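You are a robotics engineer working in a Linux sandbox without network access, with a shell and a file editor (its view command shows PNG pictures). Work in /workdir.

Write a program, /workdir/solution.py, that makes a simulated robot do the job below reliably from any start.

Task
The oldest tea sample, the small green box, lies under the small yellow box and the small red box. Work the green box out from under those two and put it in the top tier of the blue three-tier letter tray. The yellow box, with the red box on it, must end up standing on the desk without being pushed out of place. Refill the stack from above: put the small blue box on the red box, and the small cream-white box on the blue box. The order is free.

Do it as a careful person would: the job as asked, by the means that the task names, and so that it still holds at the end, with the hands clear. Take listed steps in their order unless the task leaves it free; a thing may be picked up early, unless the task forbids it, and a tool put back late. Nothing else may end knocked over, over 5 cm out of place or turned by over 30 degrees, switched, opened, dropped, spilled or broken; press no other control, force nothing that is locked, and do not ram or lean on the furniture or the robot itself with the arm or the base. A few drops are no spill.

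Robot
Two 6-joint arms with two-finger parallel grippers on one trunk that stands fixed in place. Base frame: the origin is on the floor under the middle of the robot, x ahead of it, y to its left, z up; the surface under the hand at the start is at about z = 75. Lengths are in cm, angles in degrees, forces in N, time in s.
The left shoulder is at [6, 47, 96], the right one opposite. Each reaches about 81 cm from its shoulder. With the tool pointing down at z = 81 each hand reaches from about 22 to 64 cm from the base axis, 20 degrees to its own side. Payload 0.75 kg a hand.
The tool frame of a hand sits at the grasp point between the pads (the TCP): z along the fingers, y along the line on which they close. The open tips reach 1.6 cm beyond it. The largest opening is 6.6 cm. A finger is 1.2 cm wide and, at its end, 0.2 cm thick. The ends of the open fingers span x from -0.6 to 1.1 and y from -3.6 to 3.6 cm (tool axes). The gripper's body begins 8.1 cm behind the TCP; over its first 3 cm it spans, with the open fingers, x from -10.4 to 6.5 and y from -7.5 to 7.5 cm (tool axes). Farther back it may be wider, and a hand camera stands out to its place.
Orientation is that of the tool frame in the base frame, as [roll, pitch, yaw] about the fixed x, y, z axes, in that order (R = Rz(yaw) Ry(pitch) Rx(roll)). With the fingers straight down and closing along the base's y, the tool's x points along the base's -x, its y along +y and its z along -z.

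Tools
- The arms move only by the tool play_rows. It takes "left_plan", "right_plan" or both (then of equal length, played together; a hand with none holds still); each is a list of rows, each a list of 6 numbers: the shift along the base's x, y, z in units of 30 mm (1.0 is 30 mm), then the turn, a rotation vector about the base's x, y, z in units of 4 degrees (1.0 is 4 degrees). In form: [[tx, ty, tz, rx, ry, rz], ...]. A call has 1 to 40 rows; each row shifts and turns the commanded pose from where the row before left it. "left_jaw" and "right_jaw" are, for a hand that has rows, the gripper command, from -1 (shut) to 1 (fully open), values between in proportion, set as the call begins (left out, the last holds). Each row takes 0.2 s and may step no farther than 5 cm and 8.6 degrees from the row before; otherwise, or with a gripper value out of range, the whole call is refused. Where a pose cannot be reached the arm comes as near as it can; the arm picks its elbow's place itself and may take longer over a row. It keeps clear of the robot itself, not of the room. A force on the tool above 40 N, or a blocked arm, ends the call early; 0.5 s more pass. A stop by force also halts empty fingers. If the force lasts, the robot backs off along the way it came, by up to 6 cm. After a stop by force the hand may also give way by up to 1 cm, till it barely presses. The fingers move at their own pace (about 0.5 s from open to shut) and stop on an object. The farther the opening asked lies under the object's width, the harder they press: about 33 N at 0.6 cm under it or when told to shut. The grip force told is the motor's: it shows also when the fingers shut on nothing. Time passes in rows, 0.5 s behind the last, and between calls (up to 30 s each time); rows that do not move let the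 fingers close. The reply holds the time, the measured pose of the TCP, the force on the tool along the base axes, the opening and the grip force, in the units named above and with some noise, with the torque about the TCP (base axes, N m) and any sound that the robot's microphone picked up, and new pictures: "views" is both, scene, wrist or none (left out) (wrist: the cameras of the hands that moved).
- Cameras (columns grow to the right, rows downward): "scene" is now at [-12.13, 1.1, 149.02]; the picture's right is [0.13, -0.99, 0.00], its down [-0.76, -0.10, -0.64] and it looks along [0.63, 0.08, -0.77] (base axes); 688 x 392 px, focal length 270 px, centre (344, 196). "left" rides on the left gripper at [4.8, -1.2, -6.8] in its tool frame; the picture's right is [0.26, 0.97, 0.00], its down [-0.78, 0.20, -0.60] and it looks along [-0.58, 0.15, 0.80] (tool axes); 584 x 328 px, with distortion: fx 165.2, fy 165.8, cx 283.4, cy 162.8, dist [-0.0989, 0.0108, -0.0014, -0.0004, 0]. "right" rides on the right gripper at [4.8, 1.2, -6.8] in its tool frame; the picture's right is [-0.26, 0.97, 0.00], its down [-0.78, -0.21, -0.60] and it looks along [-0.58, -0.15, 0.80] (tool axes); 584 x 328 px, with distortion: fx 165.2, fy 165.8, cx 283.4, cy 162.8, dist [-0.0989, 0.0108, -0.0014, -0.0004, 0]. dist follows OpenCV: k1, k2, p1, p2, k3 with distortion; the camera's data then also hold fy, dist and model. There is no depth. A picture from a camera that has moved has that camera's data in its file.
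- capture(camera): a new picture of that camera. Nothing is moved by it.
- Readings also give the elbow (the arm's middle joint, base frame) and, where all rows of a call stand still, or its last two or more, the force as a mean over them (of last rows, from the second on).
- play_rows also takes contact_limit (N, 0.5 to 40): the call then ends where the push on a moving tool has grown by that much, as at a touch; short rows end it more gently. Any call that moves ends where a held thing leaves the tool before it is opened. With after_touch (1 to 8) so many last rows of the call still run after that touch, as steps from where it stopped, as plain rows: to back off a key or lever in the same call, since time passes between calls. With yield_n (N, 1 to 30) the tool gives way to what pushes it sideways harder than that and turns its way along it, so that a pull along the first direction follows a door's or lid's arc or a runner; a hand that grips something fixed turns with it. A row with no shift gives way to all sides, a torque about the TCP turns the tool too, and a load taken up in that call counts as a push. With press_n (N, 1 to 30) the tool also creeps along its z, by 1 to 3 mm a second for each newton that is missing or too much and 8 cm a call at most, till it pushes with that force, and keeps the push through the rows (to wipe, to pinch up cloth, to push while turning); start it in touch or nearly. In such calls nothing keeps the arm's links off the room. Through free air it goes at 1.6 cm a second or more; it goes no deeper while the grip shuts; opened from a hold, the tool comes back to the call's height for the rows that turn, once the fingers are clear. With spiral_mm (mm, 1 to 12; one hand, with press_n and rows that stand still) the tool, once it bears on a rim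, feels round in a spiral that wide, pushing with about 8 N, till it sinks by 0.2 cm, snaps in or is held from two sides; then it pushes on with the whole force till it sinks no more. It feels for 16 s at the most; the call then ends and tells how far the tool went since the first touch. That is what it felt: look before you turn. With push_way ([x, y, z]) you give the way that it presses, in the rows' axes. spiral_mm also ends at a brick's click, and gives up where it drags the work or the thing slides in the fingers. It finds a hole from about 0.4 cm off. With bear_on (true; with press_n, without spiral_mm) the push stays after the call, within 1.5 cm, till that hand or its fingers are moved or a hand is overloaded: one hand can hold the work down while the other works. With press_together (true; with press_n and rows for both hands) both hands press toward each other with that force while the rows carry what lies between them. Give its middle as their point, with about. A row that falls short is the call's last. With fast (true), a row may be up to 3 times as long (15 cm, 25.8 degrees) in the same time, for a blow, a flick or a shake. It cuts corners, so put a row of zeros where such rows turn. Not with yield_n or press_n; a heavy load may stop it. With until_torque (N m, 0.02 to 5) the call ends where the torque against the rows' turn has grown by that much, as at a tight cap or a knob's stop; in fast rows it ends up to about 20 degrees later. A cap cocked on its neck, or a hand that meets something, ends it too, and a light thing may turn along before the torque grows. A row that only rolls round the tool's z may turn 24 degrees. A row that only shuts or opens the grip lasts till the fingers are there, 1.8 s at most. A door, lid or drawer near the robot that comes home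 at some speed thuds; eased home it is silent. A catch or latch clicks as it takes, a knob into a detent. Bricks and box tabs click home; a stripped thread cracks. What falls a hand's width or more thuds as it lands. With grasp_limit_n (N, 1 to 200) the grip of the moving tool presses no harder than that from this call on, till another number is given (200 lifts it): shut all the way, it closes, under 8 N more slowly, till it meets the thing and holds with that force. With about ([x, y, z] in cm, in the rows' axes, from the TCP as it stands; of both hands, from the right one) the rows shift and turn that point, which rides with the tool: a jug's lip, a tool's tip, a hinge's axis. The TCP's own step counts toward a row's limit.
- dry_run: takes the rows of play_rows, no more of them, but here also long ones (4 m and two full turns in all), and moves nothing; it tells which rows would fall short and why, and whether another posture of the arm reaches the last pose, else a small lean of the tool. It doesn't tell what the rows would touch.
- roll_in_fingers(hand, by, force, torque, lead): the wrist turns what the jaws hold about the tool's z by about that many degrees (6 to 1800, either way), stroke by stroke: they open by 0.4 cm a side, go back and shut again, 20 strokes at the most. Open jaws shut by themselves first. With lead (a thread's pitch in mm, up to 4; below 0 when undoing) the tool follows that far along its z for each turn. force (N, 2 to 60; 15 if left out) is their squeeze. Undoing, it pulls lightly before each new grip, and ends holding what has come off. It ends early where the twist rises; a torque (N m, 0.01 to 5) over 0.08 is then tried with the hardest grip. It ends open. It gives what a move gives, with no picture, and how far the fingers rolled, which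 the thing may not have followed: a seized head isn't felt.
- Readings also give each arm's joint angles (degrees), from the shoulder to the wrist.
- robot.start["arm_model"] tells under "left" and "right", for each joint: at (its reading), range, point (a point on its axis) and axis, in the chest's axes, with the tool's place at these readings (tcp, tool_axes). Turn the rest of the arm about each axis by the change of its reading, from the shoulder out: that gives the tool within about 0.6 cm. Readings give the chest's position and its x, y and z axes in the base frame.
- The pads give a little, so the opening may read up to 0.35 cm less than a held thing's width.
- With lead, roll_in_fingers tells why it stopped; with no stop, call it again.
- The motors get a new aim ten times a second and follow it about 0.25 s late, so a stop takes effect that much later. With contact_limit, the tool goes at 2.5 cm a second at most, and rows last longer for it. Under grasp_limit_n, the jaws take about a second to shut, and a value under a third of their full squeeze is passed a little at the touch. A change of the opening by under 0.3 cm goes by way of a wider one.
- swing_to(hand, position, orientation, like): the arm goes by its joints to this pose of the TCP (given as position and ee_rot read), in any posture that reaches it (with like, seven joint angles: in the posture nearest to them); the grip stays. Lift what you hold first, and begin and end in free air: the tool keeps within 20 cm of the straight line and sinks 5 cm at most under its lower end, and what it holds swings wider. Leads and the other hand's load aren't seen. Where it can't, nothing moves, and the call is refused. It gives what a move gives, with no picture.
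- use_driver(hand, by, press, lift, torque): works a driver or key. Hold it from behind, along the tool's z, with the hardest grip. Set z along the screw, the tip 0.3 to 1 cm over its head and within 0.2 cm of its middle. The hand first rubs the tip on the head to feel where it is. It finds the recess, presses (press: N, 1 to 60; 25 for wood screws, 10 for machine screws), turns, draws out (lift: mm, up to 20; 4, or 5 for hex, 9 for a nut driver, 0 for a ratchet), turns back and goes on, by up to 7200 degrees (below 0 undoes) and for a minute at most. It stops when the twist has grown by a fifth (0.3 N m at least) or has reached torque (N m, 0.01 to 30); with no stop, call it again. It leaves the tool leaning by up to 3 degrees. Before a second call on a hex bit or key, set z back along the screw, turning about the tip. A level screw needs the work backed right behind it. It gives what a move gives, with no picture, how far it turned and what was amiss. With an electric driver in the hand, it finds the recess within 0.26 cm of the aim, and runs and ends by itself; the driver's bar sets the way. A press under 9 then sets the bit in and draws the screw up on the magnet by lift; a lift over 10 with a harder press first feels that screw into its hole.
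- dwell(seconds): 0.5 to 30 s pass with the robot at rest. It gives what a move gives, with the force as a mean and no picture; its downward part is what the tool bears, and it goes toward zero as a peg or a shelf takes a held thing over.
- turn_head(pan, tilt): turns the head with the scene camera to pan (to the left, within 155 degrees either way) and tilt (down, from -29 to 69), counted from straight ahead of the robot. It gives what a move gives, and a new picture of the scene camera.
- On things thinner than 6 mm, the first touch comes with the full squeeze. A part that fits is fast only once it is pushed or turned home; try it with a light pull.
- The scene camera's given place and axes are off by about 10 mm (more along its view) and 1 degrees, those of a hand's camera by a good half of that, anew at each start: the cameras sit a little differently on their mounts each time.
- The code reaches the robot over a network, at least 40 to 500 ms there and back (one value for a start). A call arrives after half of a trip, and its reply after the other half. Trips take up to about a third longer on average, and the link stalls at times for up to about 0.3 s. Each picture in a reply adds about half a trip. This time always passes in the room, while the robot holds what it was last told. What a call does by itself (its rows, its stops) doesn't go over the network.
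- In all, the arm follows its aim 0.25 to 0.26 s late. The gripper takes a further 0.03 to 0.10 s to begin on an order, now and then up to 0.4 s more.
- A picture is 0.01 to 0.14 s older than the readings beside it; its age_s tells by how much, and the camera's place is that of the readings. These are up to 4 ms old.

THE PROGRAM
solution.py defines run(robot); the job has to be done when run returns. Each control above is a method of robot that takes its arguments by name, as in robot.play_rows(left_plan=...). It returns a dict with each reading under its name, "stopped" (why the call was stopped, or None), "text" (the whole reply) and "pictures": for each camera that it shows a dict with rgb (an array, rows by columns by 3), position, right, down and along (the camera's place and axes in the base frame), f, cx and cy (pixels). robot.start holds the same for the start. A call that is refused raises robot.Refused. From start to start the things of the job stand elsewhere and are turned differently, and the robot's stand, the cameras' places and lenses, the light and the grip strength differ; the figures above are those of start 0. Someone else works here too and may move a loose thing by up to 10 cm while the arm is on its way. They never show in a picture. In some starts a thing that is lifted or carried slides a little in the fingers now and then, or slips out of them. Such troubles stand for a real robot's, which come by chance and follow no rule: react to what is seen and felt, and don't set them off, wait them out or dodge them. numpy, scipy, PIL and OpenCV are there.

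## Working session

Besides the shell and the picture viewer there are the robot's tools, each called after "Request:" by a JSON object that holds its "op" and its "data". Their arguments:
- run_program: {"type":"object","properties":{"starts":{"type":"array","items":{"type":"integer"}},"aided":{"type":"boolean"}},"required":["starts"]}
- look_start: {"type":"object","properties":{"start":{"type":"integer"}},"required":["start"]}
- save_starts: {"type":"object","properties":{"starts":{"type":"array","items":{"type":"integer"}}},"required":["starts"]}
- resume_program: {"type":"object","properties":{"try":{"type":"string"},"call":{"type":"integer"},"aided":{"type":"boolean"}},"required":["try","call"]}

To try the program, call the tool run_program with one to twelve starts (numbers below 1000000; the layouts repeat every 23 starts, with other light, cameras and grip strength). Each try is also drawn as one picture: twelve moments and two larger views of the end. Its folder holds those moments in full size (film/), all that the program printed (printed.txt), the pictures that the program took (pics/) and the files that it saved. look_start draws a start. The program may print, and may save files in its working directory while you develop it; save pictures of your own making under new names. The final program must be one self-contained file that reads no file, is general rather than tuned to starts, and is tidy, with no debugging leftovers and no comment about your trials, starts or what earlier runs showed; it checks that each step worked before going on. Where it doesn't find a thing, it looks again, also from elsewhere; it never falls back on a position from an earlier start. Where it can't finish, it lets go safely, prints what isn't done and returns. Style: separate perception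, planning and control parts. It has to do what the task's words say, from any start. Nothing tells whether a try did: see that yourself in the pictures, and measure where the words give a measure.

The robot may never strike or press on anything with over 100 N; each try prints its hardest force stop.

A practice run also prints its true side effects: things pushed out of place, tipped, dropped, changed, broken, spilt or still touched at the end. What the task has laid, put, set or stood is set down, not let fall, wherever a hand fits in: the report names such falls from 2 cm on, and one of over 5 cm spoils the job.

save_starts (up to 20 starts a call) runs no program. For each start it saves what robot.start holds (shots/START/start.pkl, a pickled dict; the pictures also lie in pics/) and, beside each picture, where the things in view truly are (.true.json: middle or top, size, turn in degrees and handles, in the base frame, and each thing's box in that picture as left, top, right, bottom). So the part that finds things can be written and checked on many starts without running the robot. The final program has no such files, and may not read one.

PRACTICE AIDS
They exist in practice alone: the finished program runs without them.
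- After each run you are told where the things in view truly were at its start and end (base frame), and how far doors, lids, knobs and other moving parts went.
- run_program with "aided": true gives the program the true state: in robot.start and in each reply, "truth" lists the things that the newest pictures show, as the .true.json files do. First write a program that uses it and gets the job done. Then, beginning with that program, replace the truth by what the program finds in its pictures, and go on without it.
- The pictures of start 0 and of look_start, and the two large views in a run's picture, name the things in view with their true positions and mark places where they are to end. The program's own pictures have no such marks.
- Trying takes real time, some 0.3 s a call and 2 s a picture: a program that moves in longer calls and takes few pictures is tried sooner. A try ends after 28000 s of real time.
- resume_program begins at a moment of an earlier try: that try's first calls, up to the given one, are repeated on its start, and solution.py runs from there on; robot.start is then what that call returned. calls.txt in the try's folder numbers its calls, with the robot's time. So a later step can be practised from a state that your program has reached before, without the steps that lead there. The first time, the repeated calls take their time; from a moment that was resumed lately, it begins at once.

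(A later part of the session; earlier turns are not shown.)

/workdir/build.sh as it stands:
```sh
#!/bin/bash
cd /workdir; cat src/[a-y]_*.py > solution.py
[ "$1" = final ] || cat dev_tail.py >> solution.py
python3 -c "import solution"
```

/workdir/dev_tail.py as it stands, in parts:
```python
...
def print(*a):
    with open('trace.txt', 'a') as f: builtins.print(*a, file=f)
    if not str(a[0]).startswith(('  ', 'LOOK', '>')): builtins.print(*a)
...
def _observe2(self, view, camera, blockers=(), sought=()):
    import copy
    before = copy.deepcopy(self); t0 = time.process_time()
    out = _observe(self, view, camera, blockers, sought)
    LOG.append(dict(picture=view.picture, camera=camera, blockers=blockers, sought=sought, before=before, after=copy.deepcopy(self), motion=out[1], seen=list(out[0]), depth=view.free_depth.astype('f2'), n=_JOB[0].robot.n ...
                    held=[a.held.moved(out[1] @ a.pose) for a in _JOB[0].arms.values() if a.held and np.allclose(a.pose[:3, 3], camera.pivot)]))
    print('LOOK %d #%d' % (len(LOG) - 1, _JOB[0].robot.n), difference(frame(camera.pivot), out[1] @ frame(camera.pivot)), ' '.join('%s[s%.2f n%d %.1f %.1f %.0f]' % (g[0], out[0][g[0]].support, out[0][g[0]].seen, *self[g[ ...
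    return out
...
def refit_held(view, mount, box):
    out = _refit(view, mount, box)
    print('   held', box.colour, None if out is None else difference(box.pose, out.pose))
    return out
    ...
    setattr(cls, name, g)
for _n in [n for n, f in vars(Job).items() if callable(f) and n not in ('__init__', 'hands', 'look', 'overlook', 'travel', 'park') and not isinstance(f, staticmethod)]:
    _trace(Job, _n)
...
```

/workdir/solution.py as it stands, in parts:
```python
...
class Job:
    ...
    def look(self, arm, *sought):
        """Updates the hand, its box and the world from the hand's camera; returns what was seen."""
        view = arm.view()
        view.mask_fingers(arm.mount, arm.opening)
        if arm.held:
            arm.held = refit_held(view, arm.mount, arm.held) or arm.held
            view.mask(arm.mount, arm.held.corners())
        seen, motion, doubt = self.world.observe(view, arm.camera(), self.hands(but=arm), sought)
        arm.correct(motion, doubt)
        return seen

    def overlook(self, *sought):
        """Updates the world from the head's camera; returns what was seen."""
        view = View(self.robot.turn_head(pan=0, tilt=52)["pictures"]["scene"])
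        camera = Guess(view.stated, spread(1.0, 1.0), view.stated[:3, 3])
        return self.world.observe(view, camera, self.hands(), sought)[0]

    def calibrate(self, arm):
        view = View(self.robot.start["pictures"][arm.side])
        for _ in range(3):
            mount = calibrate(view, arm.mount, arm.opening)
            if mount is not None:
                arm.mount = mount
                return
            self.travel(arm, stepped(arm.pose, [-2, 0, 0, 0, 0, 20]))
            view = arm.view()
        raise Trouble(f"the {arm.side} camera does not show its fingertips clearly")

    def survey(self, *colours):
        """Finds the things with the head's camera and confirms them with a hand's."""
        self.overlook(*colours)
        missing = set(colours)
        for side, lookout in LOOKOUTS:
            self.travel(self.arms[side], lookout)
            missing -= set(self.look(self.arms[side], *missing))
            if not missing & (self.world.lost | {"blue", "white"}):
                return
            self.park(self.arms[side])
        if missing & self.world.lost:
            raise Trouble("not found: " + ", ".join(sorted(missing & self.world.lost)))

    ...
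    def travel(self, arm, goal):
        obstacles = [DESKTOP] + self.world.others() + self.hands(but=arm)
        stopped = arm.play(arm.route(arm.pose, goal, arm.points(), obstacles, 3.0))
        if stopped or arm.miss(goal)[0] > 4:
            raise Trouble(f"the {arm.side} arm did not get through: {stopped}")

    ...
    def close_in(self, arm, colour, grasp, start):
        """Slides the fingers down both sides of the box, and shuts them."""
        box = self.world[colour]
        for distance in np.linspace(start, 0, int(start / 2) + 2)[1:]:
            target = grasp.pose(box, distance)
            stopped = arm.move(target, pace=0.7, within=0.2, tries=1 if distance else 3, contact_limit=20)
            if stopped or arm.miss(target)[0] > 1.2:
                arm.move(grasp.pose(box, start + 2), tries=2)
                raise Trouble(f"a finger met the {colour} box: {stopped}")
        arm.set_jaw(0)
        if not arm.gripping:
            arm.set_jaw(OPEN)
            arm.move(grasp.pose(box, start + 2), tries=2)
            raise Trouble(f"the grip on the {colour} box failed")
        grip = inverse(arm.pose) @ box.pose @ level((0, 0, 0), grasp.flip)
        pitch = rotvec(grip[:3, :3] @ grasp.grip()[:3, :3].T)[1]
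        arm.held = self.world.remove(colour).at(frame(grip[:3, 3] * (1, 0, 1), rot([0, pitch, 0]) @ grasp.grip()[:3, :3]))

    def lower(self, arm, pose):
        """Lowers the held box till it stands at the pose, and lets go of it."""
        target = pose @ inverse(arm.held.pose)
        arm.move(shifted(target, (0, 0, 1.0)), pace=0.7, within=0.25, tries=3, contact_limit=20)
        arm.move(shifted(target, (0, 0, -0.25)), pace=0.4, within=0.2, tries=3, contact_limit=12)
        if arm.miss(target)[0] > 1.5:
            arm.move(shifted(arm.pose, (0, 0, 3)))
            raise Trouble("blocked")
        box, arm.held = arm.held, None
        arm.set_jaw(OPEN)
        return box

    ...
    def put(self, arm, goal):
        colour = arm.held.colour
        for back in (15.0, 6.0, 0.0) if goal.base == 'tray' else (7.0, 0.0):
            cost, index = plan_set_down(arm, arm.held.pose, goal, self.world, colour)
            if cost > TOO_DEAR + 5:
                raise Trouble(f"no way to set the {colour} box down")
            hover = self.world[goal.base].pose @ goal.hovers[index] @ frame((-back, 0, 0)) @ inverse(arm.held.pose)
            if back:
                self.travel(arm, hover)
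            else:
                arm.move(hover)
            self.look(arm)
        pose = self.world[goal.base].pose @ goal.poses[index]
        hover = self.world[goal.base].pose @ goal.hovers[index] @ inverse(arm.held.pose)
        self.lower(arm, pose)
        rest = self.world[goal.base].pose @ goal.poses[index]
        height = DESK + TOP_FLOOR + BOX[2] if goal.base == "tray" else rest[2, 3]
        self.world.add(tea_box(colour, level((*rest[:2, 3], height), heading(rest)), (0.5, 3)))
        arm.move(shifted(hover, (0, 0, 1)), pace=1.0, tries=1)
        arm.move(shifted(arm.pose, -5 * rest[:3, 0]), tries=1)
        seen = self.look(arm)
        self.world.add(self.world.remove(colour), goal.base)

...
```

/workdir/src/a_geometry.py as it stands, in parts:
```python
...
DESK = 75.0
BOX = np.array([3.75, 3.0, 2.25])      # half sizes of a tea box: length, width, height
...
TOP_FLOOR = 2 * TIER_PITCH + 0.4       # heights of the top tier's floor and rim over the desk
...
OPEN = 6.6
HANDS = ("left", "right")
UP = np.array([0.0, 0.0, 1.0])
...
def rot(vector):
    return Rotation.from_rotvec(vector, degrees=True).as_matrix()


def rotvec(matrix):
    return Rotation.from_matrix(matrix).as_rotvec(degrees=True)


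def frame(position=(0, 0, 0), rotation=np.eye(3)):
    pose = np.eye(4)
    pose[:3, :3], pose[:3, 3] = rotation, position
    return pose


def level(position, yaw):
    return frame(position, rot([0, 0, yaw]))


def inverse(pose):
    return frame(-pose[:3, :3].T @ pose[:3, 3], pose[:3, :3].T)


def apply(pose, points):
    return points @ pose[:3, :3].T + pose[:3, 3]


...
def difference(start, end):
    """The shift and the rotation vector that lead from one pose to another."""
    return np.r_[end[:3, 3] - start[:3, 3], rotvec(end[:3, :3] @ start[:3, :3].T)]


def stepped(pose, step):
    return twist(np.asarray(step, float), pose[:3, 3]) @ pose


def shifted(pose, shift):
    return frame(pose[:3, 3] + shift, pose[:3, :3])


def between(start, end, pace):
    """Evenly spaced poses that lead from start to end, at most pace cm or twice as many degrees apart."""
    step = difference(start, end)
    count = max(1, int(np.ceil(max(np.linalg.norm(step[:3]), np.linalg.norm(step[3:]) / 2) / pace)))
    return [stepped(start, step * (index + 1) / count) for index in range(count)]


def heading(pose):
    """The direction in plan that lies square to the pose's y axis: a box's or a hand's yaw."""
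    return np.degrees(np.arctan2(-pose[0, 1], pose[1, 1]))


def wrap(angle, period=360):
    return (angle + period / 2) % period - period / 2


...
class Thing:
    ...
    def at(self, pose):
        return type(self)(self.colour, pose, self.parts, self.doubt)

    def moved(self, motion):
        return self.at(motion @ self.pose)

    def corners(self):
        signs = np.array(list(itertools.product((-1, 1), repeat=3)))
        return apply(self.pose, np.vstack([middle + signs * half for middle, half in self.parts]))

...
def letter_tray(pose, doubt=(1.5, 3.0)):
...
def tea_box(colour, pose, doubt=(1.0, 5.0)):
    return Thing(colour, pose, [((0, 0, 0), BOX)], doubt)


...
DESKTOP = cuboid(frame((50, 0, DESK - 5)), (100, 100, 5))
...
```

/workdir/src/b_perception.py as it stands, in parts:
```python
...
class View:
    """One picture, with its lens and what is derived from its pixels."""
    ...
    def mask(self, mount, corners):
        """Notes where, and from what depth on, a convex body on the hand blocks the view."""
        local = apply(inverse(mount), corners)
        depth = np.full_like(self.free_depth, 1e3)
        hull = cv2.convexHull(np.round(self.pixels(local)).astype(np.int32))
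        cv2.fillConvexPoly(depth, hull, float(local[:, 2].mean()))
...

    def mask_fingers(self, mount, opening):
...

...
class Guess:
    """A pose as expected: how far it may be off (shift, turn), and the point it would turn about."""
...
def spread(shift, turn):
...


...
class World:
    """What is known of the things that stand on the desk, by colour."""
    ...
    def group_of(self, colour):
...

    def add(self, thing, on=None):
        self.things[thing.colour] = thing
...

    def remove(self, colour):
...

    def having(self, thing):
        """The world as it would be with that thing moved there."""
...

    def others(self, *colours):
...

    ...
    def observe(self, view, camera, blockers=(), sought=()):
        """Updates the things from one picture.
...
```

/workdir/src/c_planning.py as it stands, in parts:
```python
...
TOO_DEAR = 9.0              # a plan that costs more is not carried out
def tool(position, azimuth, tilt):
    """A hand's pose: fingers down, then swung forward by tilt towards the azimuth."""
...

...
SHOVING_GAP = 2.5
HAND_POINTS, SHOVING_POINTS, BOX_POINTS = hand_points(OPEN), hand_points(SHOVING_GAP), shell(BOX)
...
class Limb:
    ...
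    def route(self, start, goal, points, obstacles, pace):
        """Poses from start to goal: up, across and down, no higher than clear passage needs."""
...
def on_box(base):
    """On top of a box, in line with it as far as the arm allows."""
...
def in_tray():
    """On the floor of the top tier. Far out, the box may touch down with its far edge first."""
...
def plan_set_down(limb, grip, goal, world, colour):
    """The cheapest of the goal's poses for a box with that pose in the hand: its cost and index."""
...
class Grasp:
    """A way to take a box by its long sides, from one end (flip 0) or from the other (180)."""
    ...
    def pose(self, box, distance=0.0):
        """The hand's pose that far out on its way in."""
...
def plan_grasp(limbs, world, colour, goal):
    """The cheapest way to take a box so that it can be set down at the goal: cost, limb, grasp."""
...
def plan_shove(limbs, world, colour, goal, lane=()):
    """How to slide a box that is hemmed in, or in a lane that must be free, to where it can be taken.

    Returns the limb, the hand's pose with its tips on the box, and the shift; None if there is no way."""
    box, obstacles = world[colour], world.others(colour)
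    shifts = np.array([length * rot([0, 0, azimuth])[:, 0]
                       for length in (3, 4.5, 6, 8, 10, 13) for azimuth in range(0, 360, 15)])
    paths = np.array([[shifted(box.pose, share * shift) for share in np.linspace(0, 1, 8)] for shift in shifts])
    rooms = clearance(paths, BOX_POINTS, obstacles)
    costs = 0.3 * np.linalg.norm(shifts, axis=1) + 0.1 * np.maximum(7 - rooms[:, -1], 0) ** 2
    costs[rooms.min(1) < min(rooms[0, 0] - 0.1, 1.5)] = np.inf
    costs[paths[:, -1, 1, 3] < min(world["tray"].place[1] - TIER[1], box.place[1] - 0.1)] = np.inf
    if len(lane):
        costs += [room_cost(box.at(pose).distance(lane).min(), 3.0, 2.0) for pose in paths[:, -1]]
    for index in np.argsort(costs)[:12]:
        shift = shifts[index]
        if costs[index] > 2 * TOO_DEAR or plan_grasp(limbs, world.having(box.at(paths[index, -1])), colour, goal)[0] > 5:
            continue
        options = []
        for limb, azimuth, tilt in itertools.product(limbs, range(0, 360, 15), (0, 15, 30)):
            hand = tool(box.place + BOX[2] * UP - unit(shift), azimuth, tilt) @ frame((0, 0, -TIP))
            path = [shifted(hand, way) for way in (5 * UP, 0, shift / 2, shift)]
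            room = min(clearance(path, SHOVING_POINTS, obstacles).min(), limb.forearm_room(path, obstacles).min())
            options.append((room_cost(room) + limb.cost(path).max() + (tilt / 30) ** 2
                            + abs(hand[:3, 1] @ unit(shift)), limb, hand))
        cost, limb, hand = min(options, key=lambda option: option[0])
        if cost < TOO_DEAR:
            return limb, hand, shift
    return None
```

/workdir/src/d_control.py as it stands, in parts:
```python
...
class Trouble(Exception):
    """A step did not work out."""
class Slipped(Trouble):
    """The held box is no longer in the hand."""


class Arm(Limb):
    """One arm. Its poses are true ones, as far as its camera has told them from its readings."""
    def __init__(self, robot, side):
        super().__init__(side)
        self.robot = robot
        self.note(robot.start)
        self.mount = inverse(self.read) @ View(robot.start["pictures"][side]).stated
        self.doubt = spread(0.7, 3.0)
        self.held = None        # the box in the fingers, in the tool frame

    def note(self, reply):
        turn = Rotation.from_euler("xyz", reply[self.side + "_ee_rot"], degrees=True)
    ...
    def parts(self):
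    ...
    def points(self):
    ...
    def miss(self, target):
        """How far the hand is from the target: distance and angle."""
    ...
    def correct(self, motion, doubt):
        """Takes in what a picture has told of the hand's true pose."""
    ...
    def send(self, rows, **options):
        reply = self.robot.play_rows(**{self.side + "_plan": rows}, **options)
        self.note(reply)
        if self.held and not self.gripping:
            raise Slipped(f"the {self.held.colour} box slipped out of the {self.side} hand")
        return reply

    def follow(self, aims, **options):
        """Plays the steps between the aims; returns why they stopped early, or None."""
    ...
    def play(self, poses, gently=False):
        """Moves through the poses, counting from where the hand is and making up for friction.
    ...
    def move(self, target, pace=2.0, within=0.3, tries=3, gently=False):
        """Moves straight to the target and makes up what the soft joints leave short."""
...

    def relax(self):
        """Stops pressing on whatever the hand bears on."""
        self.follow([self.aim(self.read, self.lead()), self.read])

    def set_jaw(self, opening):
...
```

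```bash
cd /workdir; python3 - <<'E'
p='src/d_control.py'; s=open(p).read()
s=s.replace('''        self.note(reply)
        if self.held and not self.gripping:
            raise Slipped(f"the {self.held.colour} box slipped out of the {self.side} hand")
        return reply
''','''        for arm in (self, self.partner):
            arm.note(reply)
        for arm in (self, self.partner):
            if arm.held and not arm.gripping:
                raise Slipped(arm)
        return reply
''')
s=s.replace('''    """The held box is no longer in the hand."""
''','''    """A held box has left the hand."""

    def __init__(self, arm):
        super().__init__(f"the {arm.held.colour} box slipped out of the {arm.side} hand")
        self.arm = arm
''')
s=s.replace('''        self.held = None        # the box in the fingers, in the tool frame
''','''        self.held = None        # the box in the fingers, in the tool frame
        self.partner = None
''')
s=s.replace('''    def relax(self):''','''    def slide(self, shift, force):
        """Moves over a level surface while pressing down on it."""
        path = [self.read] + between(self.read, shifted(self.read, shift), 0.4)
        self.follow(path, press_n=force, push_way=[0, 0, -1])

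    def relax(self):''')
open(p,'w').write(s)
E
cat > src/e_task.py <<'E'


# ======================================================================================
# The job
# ======================================================================================

PARKED = {"left": tool((32, 31, 107), 0, 0), "right": tool((30, -33, 107), 0, 0)}
LOOKOUTS = [("right", tool((34, -9, 101), 0, -5)), ("right", tool((36, -16, 99), 50, 15)),
            ("left", tool((34, 8, 103), -40, 15))]
HOLD = Grasp(0, -10, -1.8, 1.7, 0)      # of the yellow box, from above, astride the red one
PULL = Grasp(0, 50, 2.6, 1.75, 8)       # of the green box, from the front
EASE = np.array([2.3, 0, 1.3])          # how far the upper boxes are eased off the green one
# The green box's way out from under them, in its own frame: shift and yaw.
WAY_OUT = [level(*station) for station in (((0, 0, 0.35), 0), ((0, 2.5, 0.35), 0), ((0, 5, 0.35), 9),
                                           ((0, 7.8, 0.35), 14), ((-1, 7.8, 4.3), 14), ((-6, 7.8, 10.3), 14))]
ROUNDS = 14


class Job:
    def __init__(self, robot):
        self.robot = robot
        self.arms = left, right = [Arm(robot, side) for side in HANDS]
        left.partner, right.partner = right, left
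        self.world = World()
        for tier, colour in enumerate(("green", "yellow", "red")):
            self.world.add(tea_box(colour, frame((0, 0, DESK + (2 * tier + 1) * BOX[2]))), "green" if tier else None)
        for colour in ("blue", "white"):
            self.world.add(tea_box(colour, frame((0, 0, DESK + BOX[2]))))
        self.world.add(letter_tray(frame((0, 0, DESK))))
        self.world.lost = set(self.world.things)

    # ---- looking

    def look(self, arm, *sought):
        """Updates the hand, its box and the world from the hand's camera; returns what was seen."""
        view = arm.view()
        view.mask_fingers(arm.mount, arm.opening)
        if arm.held:
            arm.held = refit_held(view, arm.mount, arm.held) or arm.held
            view.mask(arm.mount, arm.held.corners())
        seen, motion, doubt = self.world.observe(view, arm.camera(), arm.partner.parts(), sought)
        arm.correct(motion, doubt)
        return seen

    def overlook(self, *sought):
        """Updates the world from the head's camera; returns what was seen."""
        view = View(self.robot.turn_head(pan=0, tilt=52)["pictures"]["scene"])
        camera = Guess(view.stated, spread(1.0, 1.0), view.stated[:3, 3])
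        return self.world.observe(view, camera, [part for arm in self.arms for part in arm.parts()], sought)[0]

    def calibrate(self, arm):
        view = View(self.robot.start["pictures"][arm.side])
        for _ in range(3):
            mount = calibrate(view, arm.mount, arm.opening)
            if mount is not None:
                arm.mount = mount
                return
            self.travel(arm, stepped(arm.pose, [-2, 0, 0, 0, 0, 20]))
            view = arm.view()
        raise Trouble(f"the {arm.side} camera does not show its fingertips clearly")

    def survey(self, *colours):
        """Finds the things with the head's camera and confirms them with a hand's."""
        for arm in self.arms:
            self.park(arm)
        self.overlook(*colours)
        missing = set(colours)
        for side, lookout in LOOKOUTS:
            arm = self.arms[HANDS.index(side)]
            self.park(arm.partner)
            self.travel(arm, lookout)
            missing -= set(self.look(arm, *missing))
            if not missing & (self.world.lost | {"blue", "white"}):
                return
        if missing & self.world.lost:
            raise Trouble("not found: " + ", ".join(sorted(missing & self.world.lost)))

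    # ---- moving

    def travel(self, arm, goal):
        obstacles = [DESKTOP] + self.world.others() + arm.partner.parts()
        stopped = arm.play(arm.route(arm.pose, goal, arm.points(), obstacles, 3.0))
        if stopped or arm.miss(goal)[0] > 4:
            raise Trouble(f"the {arm.side} arm did not get through: {stopped}")

    def park(self, arm):
        if arm.miss(PARKED[arm.side])[0] > 3:
            self.travel(arm, PARKED[arm.side])

    def sight(self, arm, colour):
        """Looks at a box that must be where it is believed to be."""
        if colour not in self.look(arm):
            self.world.lost.update(self.world.group_of(colour))
            raise Trouble(f"the {colour} box is not where it was")

    def line_up(self, arm, colour, grasp, entry):
        """Comes in towards a grasp, looking as it goes, and ends in line with the box."""
        for distance in (entry + 5.5, entry + 2.3, entry, entry, entry):
            arm.move(grasp.pose(self.world[colour], distance), within=0.12 if distance == entry else 0.6)
            self.sight(arm, colour)
            off = inverse(grasp.pose(self.world[colour], distance)) @ arm.pose
            if distance == entry and abs(off[1, 3]) < 0.12 and np.linalg.norm(rotvec(off[:3, :3])) < 2:
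                return

    def take(self, arm, colour, grasp, entry):
        """Lines up with the box, slides the fingers down both its sides, and shuts them."""
        self.line_up(arm, colour, grasp, entry)
        box = self.world[colour]
        for distance in np.linspace(entry, 0, int(entry / 2) + 2)[1:]:
            target = grasp.pose(box, distance)
            arm.move(target, pace=0.7, within=0.4 if distance else 0.2, tries=2, gently=True)
            if arm.miss(target)[0] > 0.7:
                arm.move(grasp.pose(box, entry + 4), pace=1.0, tries=1)
                raise Trouble(f"a finger met the {colour} box")
        arm.set_jaw(0)
        if not arm.gripping:
            arm.set_jaw(OPEN)
            arm.move(grasp.pose(box, entry + 4), pace=1.0, tries=1)
            raise Trouble(f"the grip on the {colour} box failed")
        grip = inverse(arm.pose) @ box.pose @ level((0, 0, 0), grasp.flip)
        pitch = rotvec(grip[:3, :3] @ grasp.grip()[:3, :3].T)[1]
        arm.held = self.world.remove(colour).at(frame(grip[:3, 3] * (1, 0, 1), rot([0, pitch, 0]) @ grasp.grip()[:3, :3]))

    def lower(self, arm, pose):
        """Lowers the held box till it stands at the pose, and lets go of it."""
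        target = pose @ inverse(arm.held.pose)
        arm.move(shifted(target, 1.2 * UP), pace=0.7, within=0.25, gently=True)
        arm.move(shifted(target, -0.45 * UP), pace=0.4, within=0.2, tries=2, gently=True)
        if arm.miss(target)[0] > 1.5:
            arm.move(shifted(arm.pose, 3 * UP))
            raise Trouble("blocked")
        arm.relax()
        arm.held = None
        arm.set_jaw(OPEN)

    # ---- the steps

    def extract(self):
        holder, puller = self.arms
        world = self.world
        for colour in world.group_of("green"):
            world.things[colour] = world[colour].at(level(world[colour].place, wrap(heading(world[colour].pose), 180)))
        hand = inverse(PULL.grip())
        lane = np.vstack([apply(world["green"].pose @ station @ hand, HAND_POINTS) for station in WAY_OUT])
        for colour, base in (("blue", "red"), ("white", "blue")):
            if world[colour].distance(lane).min() < 1.2:
                return self.shove(colour, None, lane)
        self.travel(puller, PULL.pose(world["green"], 12) @ frame((0, 0, -6)))
        entry = HOLD.entry(3 * BOX[2])
        self.travel(holder, HOLD.pose(world["yellow"], entry + 5.5))
        self.take(holder, "yellow", HOLD, entry)
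        world.remove("red")
        holder.held.parts.append((2 * BOX[2] * UP, BOX))
        home = holder.held.moved(holder.pose).pose
        holder.move(shifted(holder.pose, EASE * UP), pace=0.5, within=0.2)
        holder.move(home @ frame(EASE) @ inverse(holder.held.pose), pace=0.7, within=0.2)
        holder.relax()
        puller.move(PULL.pose(world["green"], 10), tries=1)
        start = world["green"].pose
        self.take(puller, "green", PULL, PULL.entry())
        start = puller.held.moved(puller.pose).pose
        for station in WAY_OUT:
            puller.move(start @ station @ inverse(puller.held.pose), pace=0.7, within=0.25, tries=2)
        foot = level(home[:3, 3] * (1, 1, 0) + (DESK + BOX[2]) * UP, heading(home))
        holder.move(shifted(foot, 3 * UP) @ inverse(holder.held.pose), pace=0.7, tries=2)
        self.lower(holder, foot)
        for tier, colour in enumerate(("yellow", "red")):
            world.add(tea_box(colour, shifted(foot, 2 * BOX[2] * tier * UP), (0.5, 3)), "yellow" if tier else None)
        for _ in range(3):
            holder.move(shifted(holder.pose, 3.5 * UP), pace=1.0, tries=1)
        self.look(holder)
        self.park(holder)
        self.put(puller, in_tray())

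    def shove(self, colour, goal, lane=()):
        plan = plan_shove(self.arms, self.world, colour, goal, lane)
        if plan is None:
            raise Trouble(f"there is no way to get at the {colour} box")
        arm, hand, shift = plan
        hand = inverse(self.world[colour].pose) @ hand
        self.park(arm.partner)
        arm.set_jaw(SHOVING_GAP)
        self.travel(arm, shifted(self.world[colour].pose @ hand, 7 * UP))
        for height in (7, 2):
            arm.move(shifted(self.world[colour].pose @ hand, height * UP))
            self.sight(arm, colour)
        arm.move(self.world[colour].pose @ hand, pace=0.5, tries=2, gently=True)
        start = arm.pose
        arm.slide(shift, 3)
        arm.move(shifted(arm.pose, 7 * UP), tries=1)
        box = self.world[colour]
        self.world.things[colour] = tea_box(colour, shifted(box.pose, difference(start, arm.pose)[:3] * (1, 1, 0)), (1.5, 10))
        arm.set_jaw(OPEN)
        self.sight(arm, colour)

    def transfer(self, colour, goal):
        cost, arm, grasp = plan_grasp(self.arms, self.world, colour, goal)
        if arm is None:
            return self.shove(colour, goal)
        self.park(arm.partner)
        entry = grasp.entry()
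        self.travel(arm, grasp.pose(self.world[colour], entry + 5.5))
        self.take(arm, colour, grasp, entry)
        arm.move(shifted(arm.pose, 4 * UP), pace=1.0, tries=1)
        self.put(arm, goal)

    def put(self, arm, goal):
        colour = arm.held.colour
        for back in (15.0, 6.0, 0.0) if goal.base == 'tray' else (7.0, 0.0):
            cost, index = plan_set_down(arm, arm.held.pose, goal, self.world, colour)
            print('  set-down cost', cost, index)
            if cost > TOO_DEAR + 5:
                raise Trouble(f"no way to set the {colour} box down")
            hover = self.world[goal.base].pose @ goal.hovers[index] @ frame((-back, 0, 0)) @ inverse(arm.held.pose)
            if back:
                self.travel(arm, hover)
            else:
                arm.move(hover)
            self.look(arm)
        rest = self.world[goal.base].pose @ goal.poses[index]
        hover = self.world[goal.base].pose @ goal.hovers[index] @ inverse(arm.held.pose)
        self.lower(arm, rest)
        height = DESK + TOP_FLOOR + BOX[2] if goal.base == "tray" else rest[2, 3]
        self.world.add(tea_box(colour, level((*rest[:2, 3], height), heading(rest)), (0.5, 3)))
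        arm.move(shifted(hover, UP), pace=1.0, tries=1)
        arm.move(shifted(arm.pose, -5 * rest[:3, 0] + UP), tries=1)
        self.look(arm)
        self.world.add(self.world.remove(colour), goal.base)

    def next_step(self):
        group = self.world.group_of
        if "yellow" in group("green"):
            return self.extract
        if "tray" not in group("green"):
            return lambda: self.transfer("green", in_tray())
        for colour, base in (("blue", "red"), ("white", "blue")):
            if base not in group(colour):
                return lambda: self.transfer(colour, on_box(base))

    def work(self):
        for arm in self.arms:
            self.calibrate(arm)
        self.survey(*self.world.things)
        for _ in range(ROUNDS):
            step = self.next_step()
            if step is None:
                break
            try:
                step()
            except Slipped as slip:
                slip.arm.held = None
                slip.arm.set_jaw(OPEN)
                self.overlook()
                raise
            except Trouble as trouble:
                if any(arm.held for arm in self.arms):
                    raise
                self.survey(*self.world.lost)
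        for arm in self.arms:
            self.park(arm)
        self.overlook()


def run(robot):
    Job(robot).work()
E
python3 - <<'E'
p='/workdir/src/c_planning.py'; s=open(p).read()
s=s.replace('''        if costs[index] > 2 * TOO_DEAR or plan_grasp(limbs, world.having(box.at(paths[index, -1])), colour, goal)[0] > 5:
''','''        if costs[index] > 2 * TOO_DEAR or goal and plan_grasp(limbs, world.having(box.at(paths[index, -1])), colour, goal)[0] > 5:
''')
open(p,'w').write(s)
p='/workdir/dev_tail.py'; s=open(p).read()
s=s.replace("_JOB[0].arms.values()","_JOB[0].arms").replace("'travel', 'park')","'travel', 'park', 'sight', 'next_step')")
open(p,'w').write(s)
E
./build.sh
```

```text
(no output)
```

Request:
{"op": "run_program", "data": {"starts": [4,2,20]}}

```text
start 4: the program ran to its end; ended at 153 s after 81 calls; force stops 0; side effects: sample f1 is still touched; picture: runs/011_start4/film.png
truly, at the start (base frame, cm): tea sample box middle [32.0, 5.8, 77.2], turned -90.0 degrees; out-tray stack upper tier top [65.0, 2.5, 97.0], turned -90.0 degrees; tea sample box middle [46.4, -11.2, 77.2], turned 45.0 degrees; tea sample box middle [32.0, 5.8, 86.2], turned -90.0 degrees; tea sample box middle [31.6, -10.1, 77.2], turned -176.0 degrees; tea sample box middle [32.0, 5.8, 81.7], turned -90.0 degrees; tied bundle of flat boxes middle [42.5, 36.0, 82.5], turned -86.0 degrees; red ledger middle [65.0, 3.0, 87.4], turned -90.0 degrees; out-tray stack middle [65.0, 2.5, 88.3], turned -90.0 degrees; flat gift box middle [43.4, 34.6, 77.8], turned -94.0 degrees
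truly, at the end (base frame, cm): tea sample box middle [61.5, -2.3, 101.7], turned -47.0 degrees; out-tray stack upper tier top [65.0, 2.5, 97.0], turned -90.0 degrees; tea sample box middle [46.4, -11.2, 77.2], turned 45.0 degrees; tea sample box middle [32.3, 5.4, 81.7], turned -89.0 degrees; tea sample box middle [31.6, -10.1, 77.2], turned -176.0 degrees; out-tray stack middle [65.0, 2.5, 88.3], turned -90.0 degrees; red ledger middle [65.0, 3.0, 87.4], turned -90.0 degrees; tied bundle of flat boxes middle [42.5, 36.0, 82.5], turned -86.0 degrees; flat gift box middle [43.4, 34.6, 77.8], turned -94.0 degrees; flat gift box middle [43.4, 36.1, 77.0], turned -87.0 degrees; flat gift box middle [42.4, 35.3, 76.2], turned -90.0 degrees; flat gift box middle [42.5, 35.6, 75.4], turned -90.0 degrees; tea sample box middle [32.3, 5.3, 77.2], turned -90.0 degrees
TROUBLE lower blocked
CRASH Traceback (most recent call last):
  File "solution.py", line 1399, in run
    _run(_Robot(robot))
    ~~~~^^^^^^^^^^^^^^^
  File "solution.py", line 1318, in run
    Job(robot).work()
    ~~~~~~~~~~~~~~~^^
  File "solution.py", line 1377, in g
    return f(self, *a, **k)
  File "solution.py", line 1302, in work
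    step()
    ~~~~^^
  File "solution.py", line 1377, in g
    return f(self, *a, **k)
  File "solution.py", line 1226, in extract
    self.put(puller, in_tray())
    ~~~~~~~~^^^^^^^^^^^^^^^^^^^
  File "solution.py", line 1377, in g
    return f(self, *a, **k)
  File "solution.py", line 1275, in put
    self.lower(arm, rest)
    ~~~~~~~~~~^^^^^^^^^^^
  File "solution.py", line 1377, in g
    return f(self, *a, **k)
  File "solution.py", line 1184, in lower
    raise Trouble("blocked")
<run_path>.Trouble: blocked

start 2: the program ran to its end; ended at 149 s after 76 calls; force stops 0; side effects: sample f1 is still touched; picture: runs/011_start2/film.png
truly, at the start (base frame, cm): tea sample box middle [32.0, 0.8, 77.2], turned -90.0 degrees; out-tray stack upper tier top [65.0, -2.5, 97.0], turned -90.0 degrees; tea sample box middle [29.0, -11.6, 77.2], turned 169.0 degrees; tea sample box middle [32.0, 0.8, 86.2], turned -90.0 degrees; tea sample box middle [31.7, -22.3, 77.3], turned -159.0 degrees; tea sample box middle [32.0, 0.8, 81.7], turned -90.0 degrees; tied bundle of flat boxes middle [42.5, 31.0, 82.5], turned -86.0 degrees; red ledger middle [65.0, -2.0, 87.4], turned -90.0 degrees; flat gift box middle [43.4, 29.6, 77.8], turned -94.0 degrees; out-tray stack middle [65.0, -2.5, 88.3], turned -90.0 degrees; flat gift box middle [42.4, 30.3, 76.2], turned -90.0 degrees; flat gift box middle [43.4, 31.1, 77.0], turned -87.0 degrees
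truly, at the end (base frame, cm): tea sample box middle [62.5, -9.7, 107.8], turned -92.0 degrees; out-tray stack upper tier top [65.0, -2.5, 97.0], turned -90.0 degrees; tea sample box middle [29.0, -11.6, 77.2], turned 169.0 degrees; tea sample box middle [31.9, 0.7, 81.7], turned -90.0 degrees; tea sample box middle [31.7, -22.3, 77.3], turned -159.0 degrees; out-tray stack middle [65.0, -2.5, 88.3], turned -90.0 degrees; red ledger middle [65.0, -2.0, 87.4], turned -90.0 degrees; tied bundle of flat boxes middle [42.5, 31.0, 82.5], turned -86.0 degrees; flat gift box middle [43.4, 29.6, 77.8], turned -94.0 degrees; flat gift box middle [43.4, 31.1, 77.0], turned -87.0 degrees; flat gift box middle [42.4, 30.3, 76.2], turned -90.0 degrees; flat gift box middle [42.5, 30.6, 75.4], turned -90.0 degrees; tea sample box middle [31.9, 0.8, 77.2], turned -90.0 degrees
TROUBLE lower blocked
CRASH Traceback (most recent call last):
  File "solution.py", line 1399, in run
    _run(_Robot(robot))
    ~~~~^^^^^^^^^^^^^^^
  File "solution.py", line 1318, in run
    Job(robot).work()
    ~~~~~~~~~~~~~~~^^
  File "solution.py", line 1377, in g
    return f(self, *a, **k)
  File "solution.py", line 1302, in work
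    step()
    ~~~~^^
  File "solution.py", line 1377, in g
    return f(self, *a, **k)
  File "solution.py", line 1226, in extract
    self.put(puller, in_tray())
    ~~~~~~~~^^^^^^^^^^^^^^^^^^^
  File "solution.py", line 1377, in g
    return f(self, *a, **k)
  File "solution.py", line 1275, in put
    self.lower(arm, rest)
    ~~~~~~~~~~^^^^^^^^^^^
  File "solution.py", line 1377, in g
    return f(self, *a, **k)
  File "solution.py", line 1184, in lower
    raise Trouble("blocked")
<run_path>.Trouble: blocked

start 20: the program ran to its end; ended at 201 s after 97 calls; force stops 0; side effects: sample f1 is still touched; picture: runs/011_start20/film.png
truly, at the start (base frame, cm): tea sample box middle [32.0, 5.8, 77.2], turned -90.0 degrees; out-tray stack upper tier top [65.0, 2.5, 97.0], turned -90.0 degrees; tea sample box middle [46.8, 3.0, 77.2], turned 124.0 degrees; tea sample box middle [32.0, 5.8, 86.2], turned -90.0 degrees; tea sample box middle [22.4, -3.1, 77.2], turned 7.0 degrees; tea sample box middle [32.0, 5.8, 81.7], turned -90.0 degrees; tied bundle of flat boxes middle [42.5, 36.0, 82.5], turned -86.0 degrees; flat gift box middle [43.4, 34.6, 77.8], turned -94.0 degrees; out-tray stack middle [65.0, 2.5, 88.3], turned -90.0 degrees; red ledger middle [65.0, 3.0, 87.4], turned -90.0 degrees; flat gift box middle [42.4, 35.3, 76.2], turned -90.0 degrees; flat gift box middle [43.4, 36.1, 77.0], turned -87.0 degrees
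truly, at the end (base frame, cm): tea sample box middle [63.2, -4.4, 107.9], turned -70.0 degrees; out-tray stack upper tier top [65.0, 2.5, 97.0], turned -90.0 degrees; tea sample box middle [46.8, 3.0, 77.2], turned 124.0 degrees; tea sample box middle [31.8, 5.9, 81.7], turned -91.0 degrees; tea sample box middle [25.2, -5.0, 77.2], turned 7.0 degrees; out-tray stack middle [65.0, 2.5, 88.3], turned -90.0 degrees; red ledger middle [65.0, 3.0, 87.4], turned -90.0 degrees; tied bundle of flat boxes middle [42.5, 36.0, 82.5], turned -86.0 degrees; flat gift box middle [43.4, 34.6, 77.8], turned -94.0 degrees; flat gift box middle [43.4, 36.1, 77.0], turned -87.0 degrees; flat gift box middle [42.4, 35.3, 76.2], turned -90.0 degrees; flat gift box middle [42.5, 35.6, 75.4], turned -90.0 degrees; tea sample box middle [31.8, 5.8, 77.2], turned -91.0 degrees
TROUBLE shove the white box is not where it was
TROUBLE lower blocked
CRASH Traceback (most recent call last):
  File "solution.py", line 1399, in run
    _run(_Robot(robot))
    ~~~~^^^^^^^^^^^^^^^
  File "solution.py", line 1318, in run
    Job(robot).work()
    ~~~~~~~~~~~~~~~^^
  File "solution.py", line 1377, in g
    return f(self, *a, **k)
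  File "solution.py", line 1302, in work
    step()
    ~~~~^^
  File "solution.py", line 1377, in g
    return f(self, *a, **k)
  File "solution.py", line 1226, in extract
    self.put(puller, in_tray())
    ~~~~~~~~^^^^^^^^^^^^^^^^^^^
  File "solution.py", line 1377, in g
    return f(self, *a, **k)
  File "solution.py", line 1275, in put
    self.lower(arm, rest)
    ~~~~~~~~~~^^^^^^^^^^^
  File "solution.py", line 1377, in g
    return f(self, *a, **k)
  File "solution.py", line 1184, in lower
    raise Trouble("blocked")
<run_path>.Trouble: blocked
```

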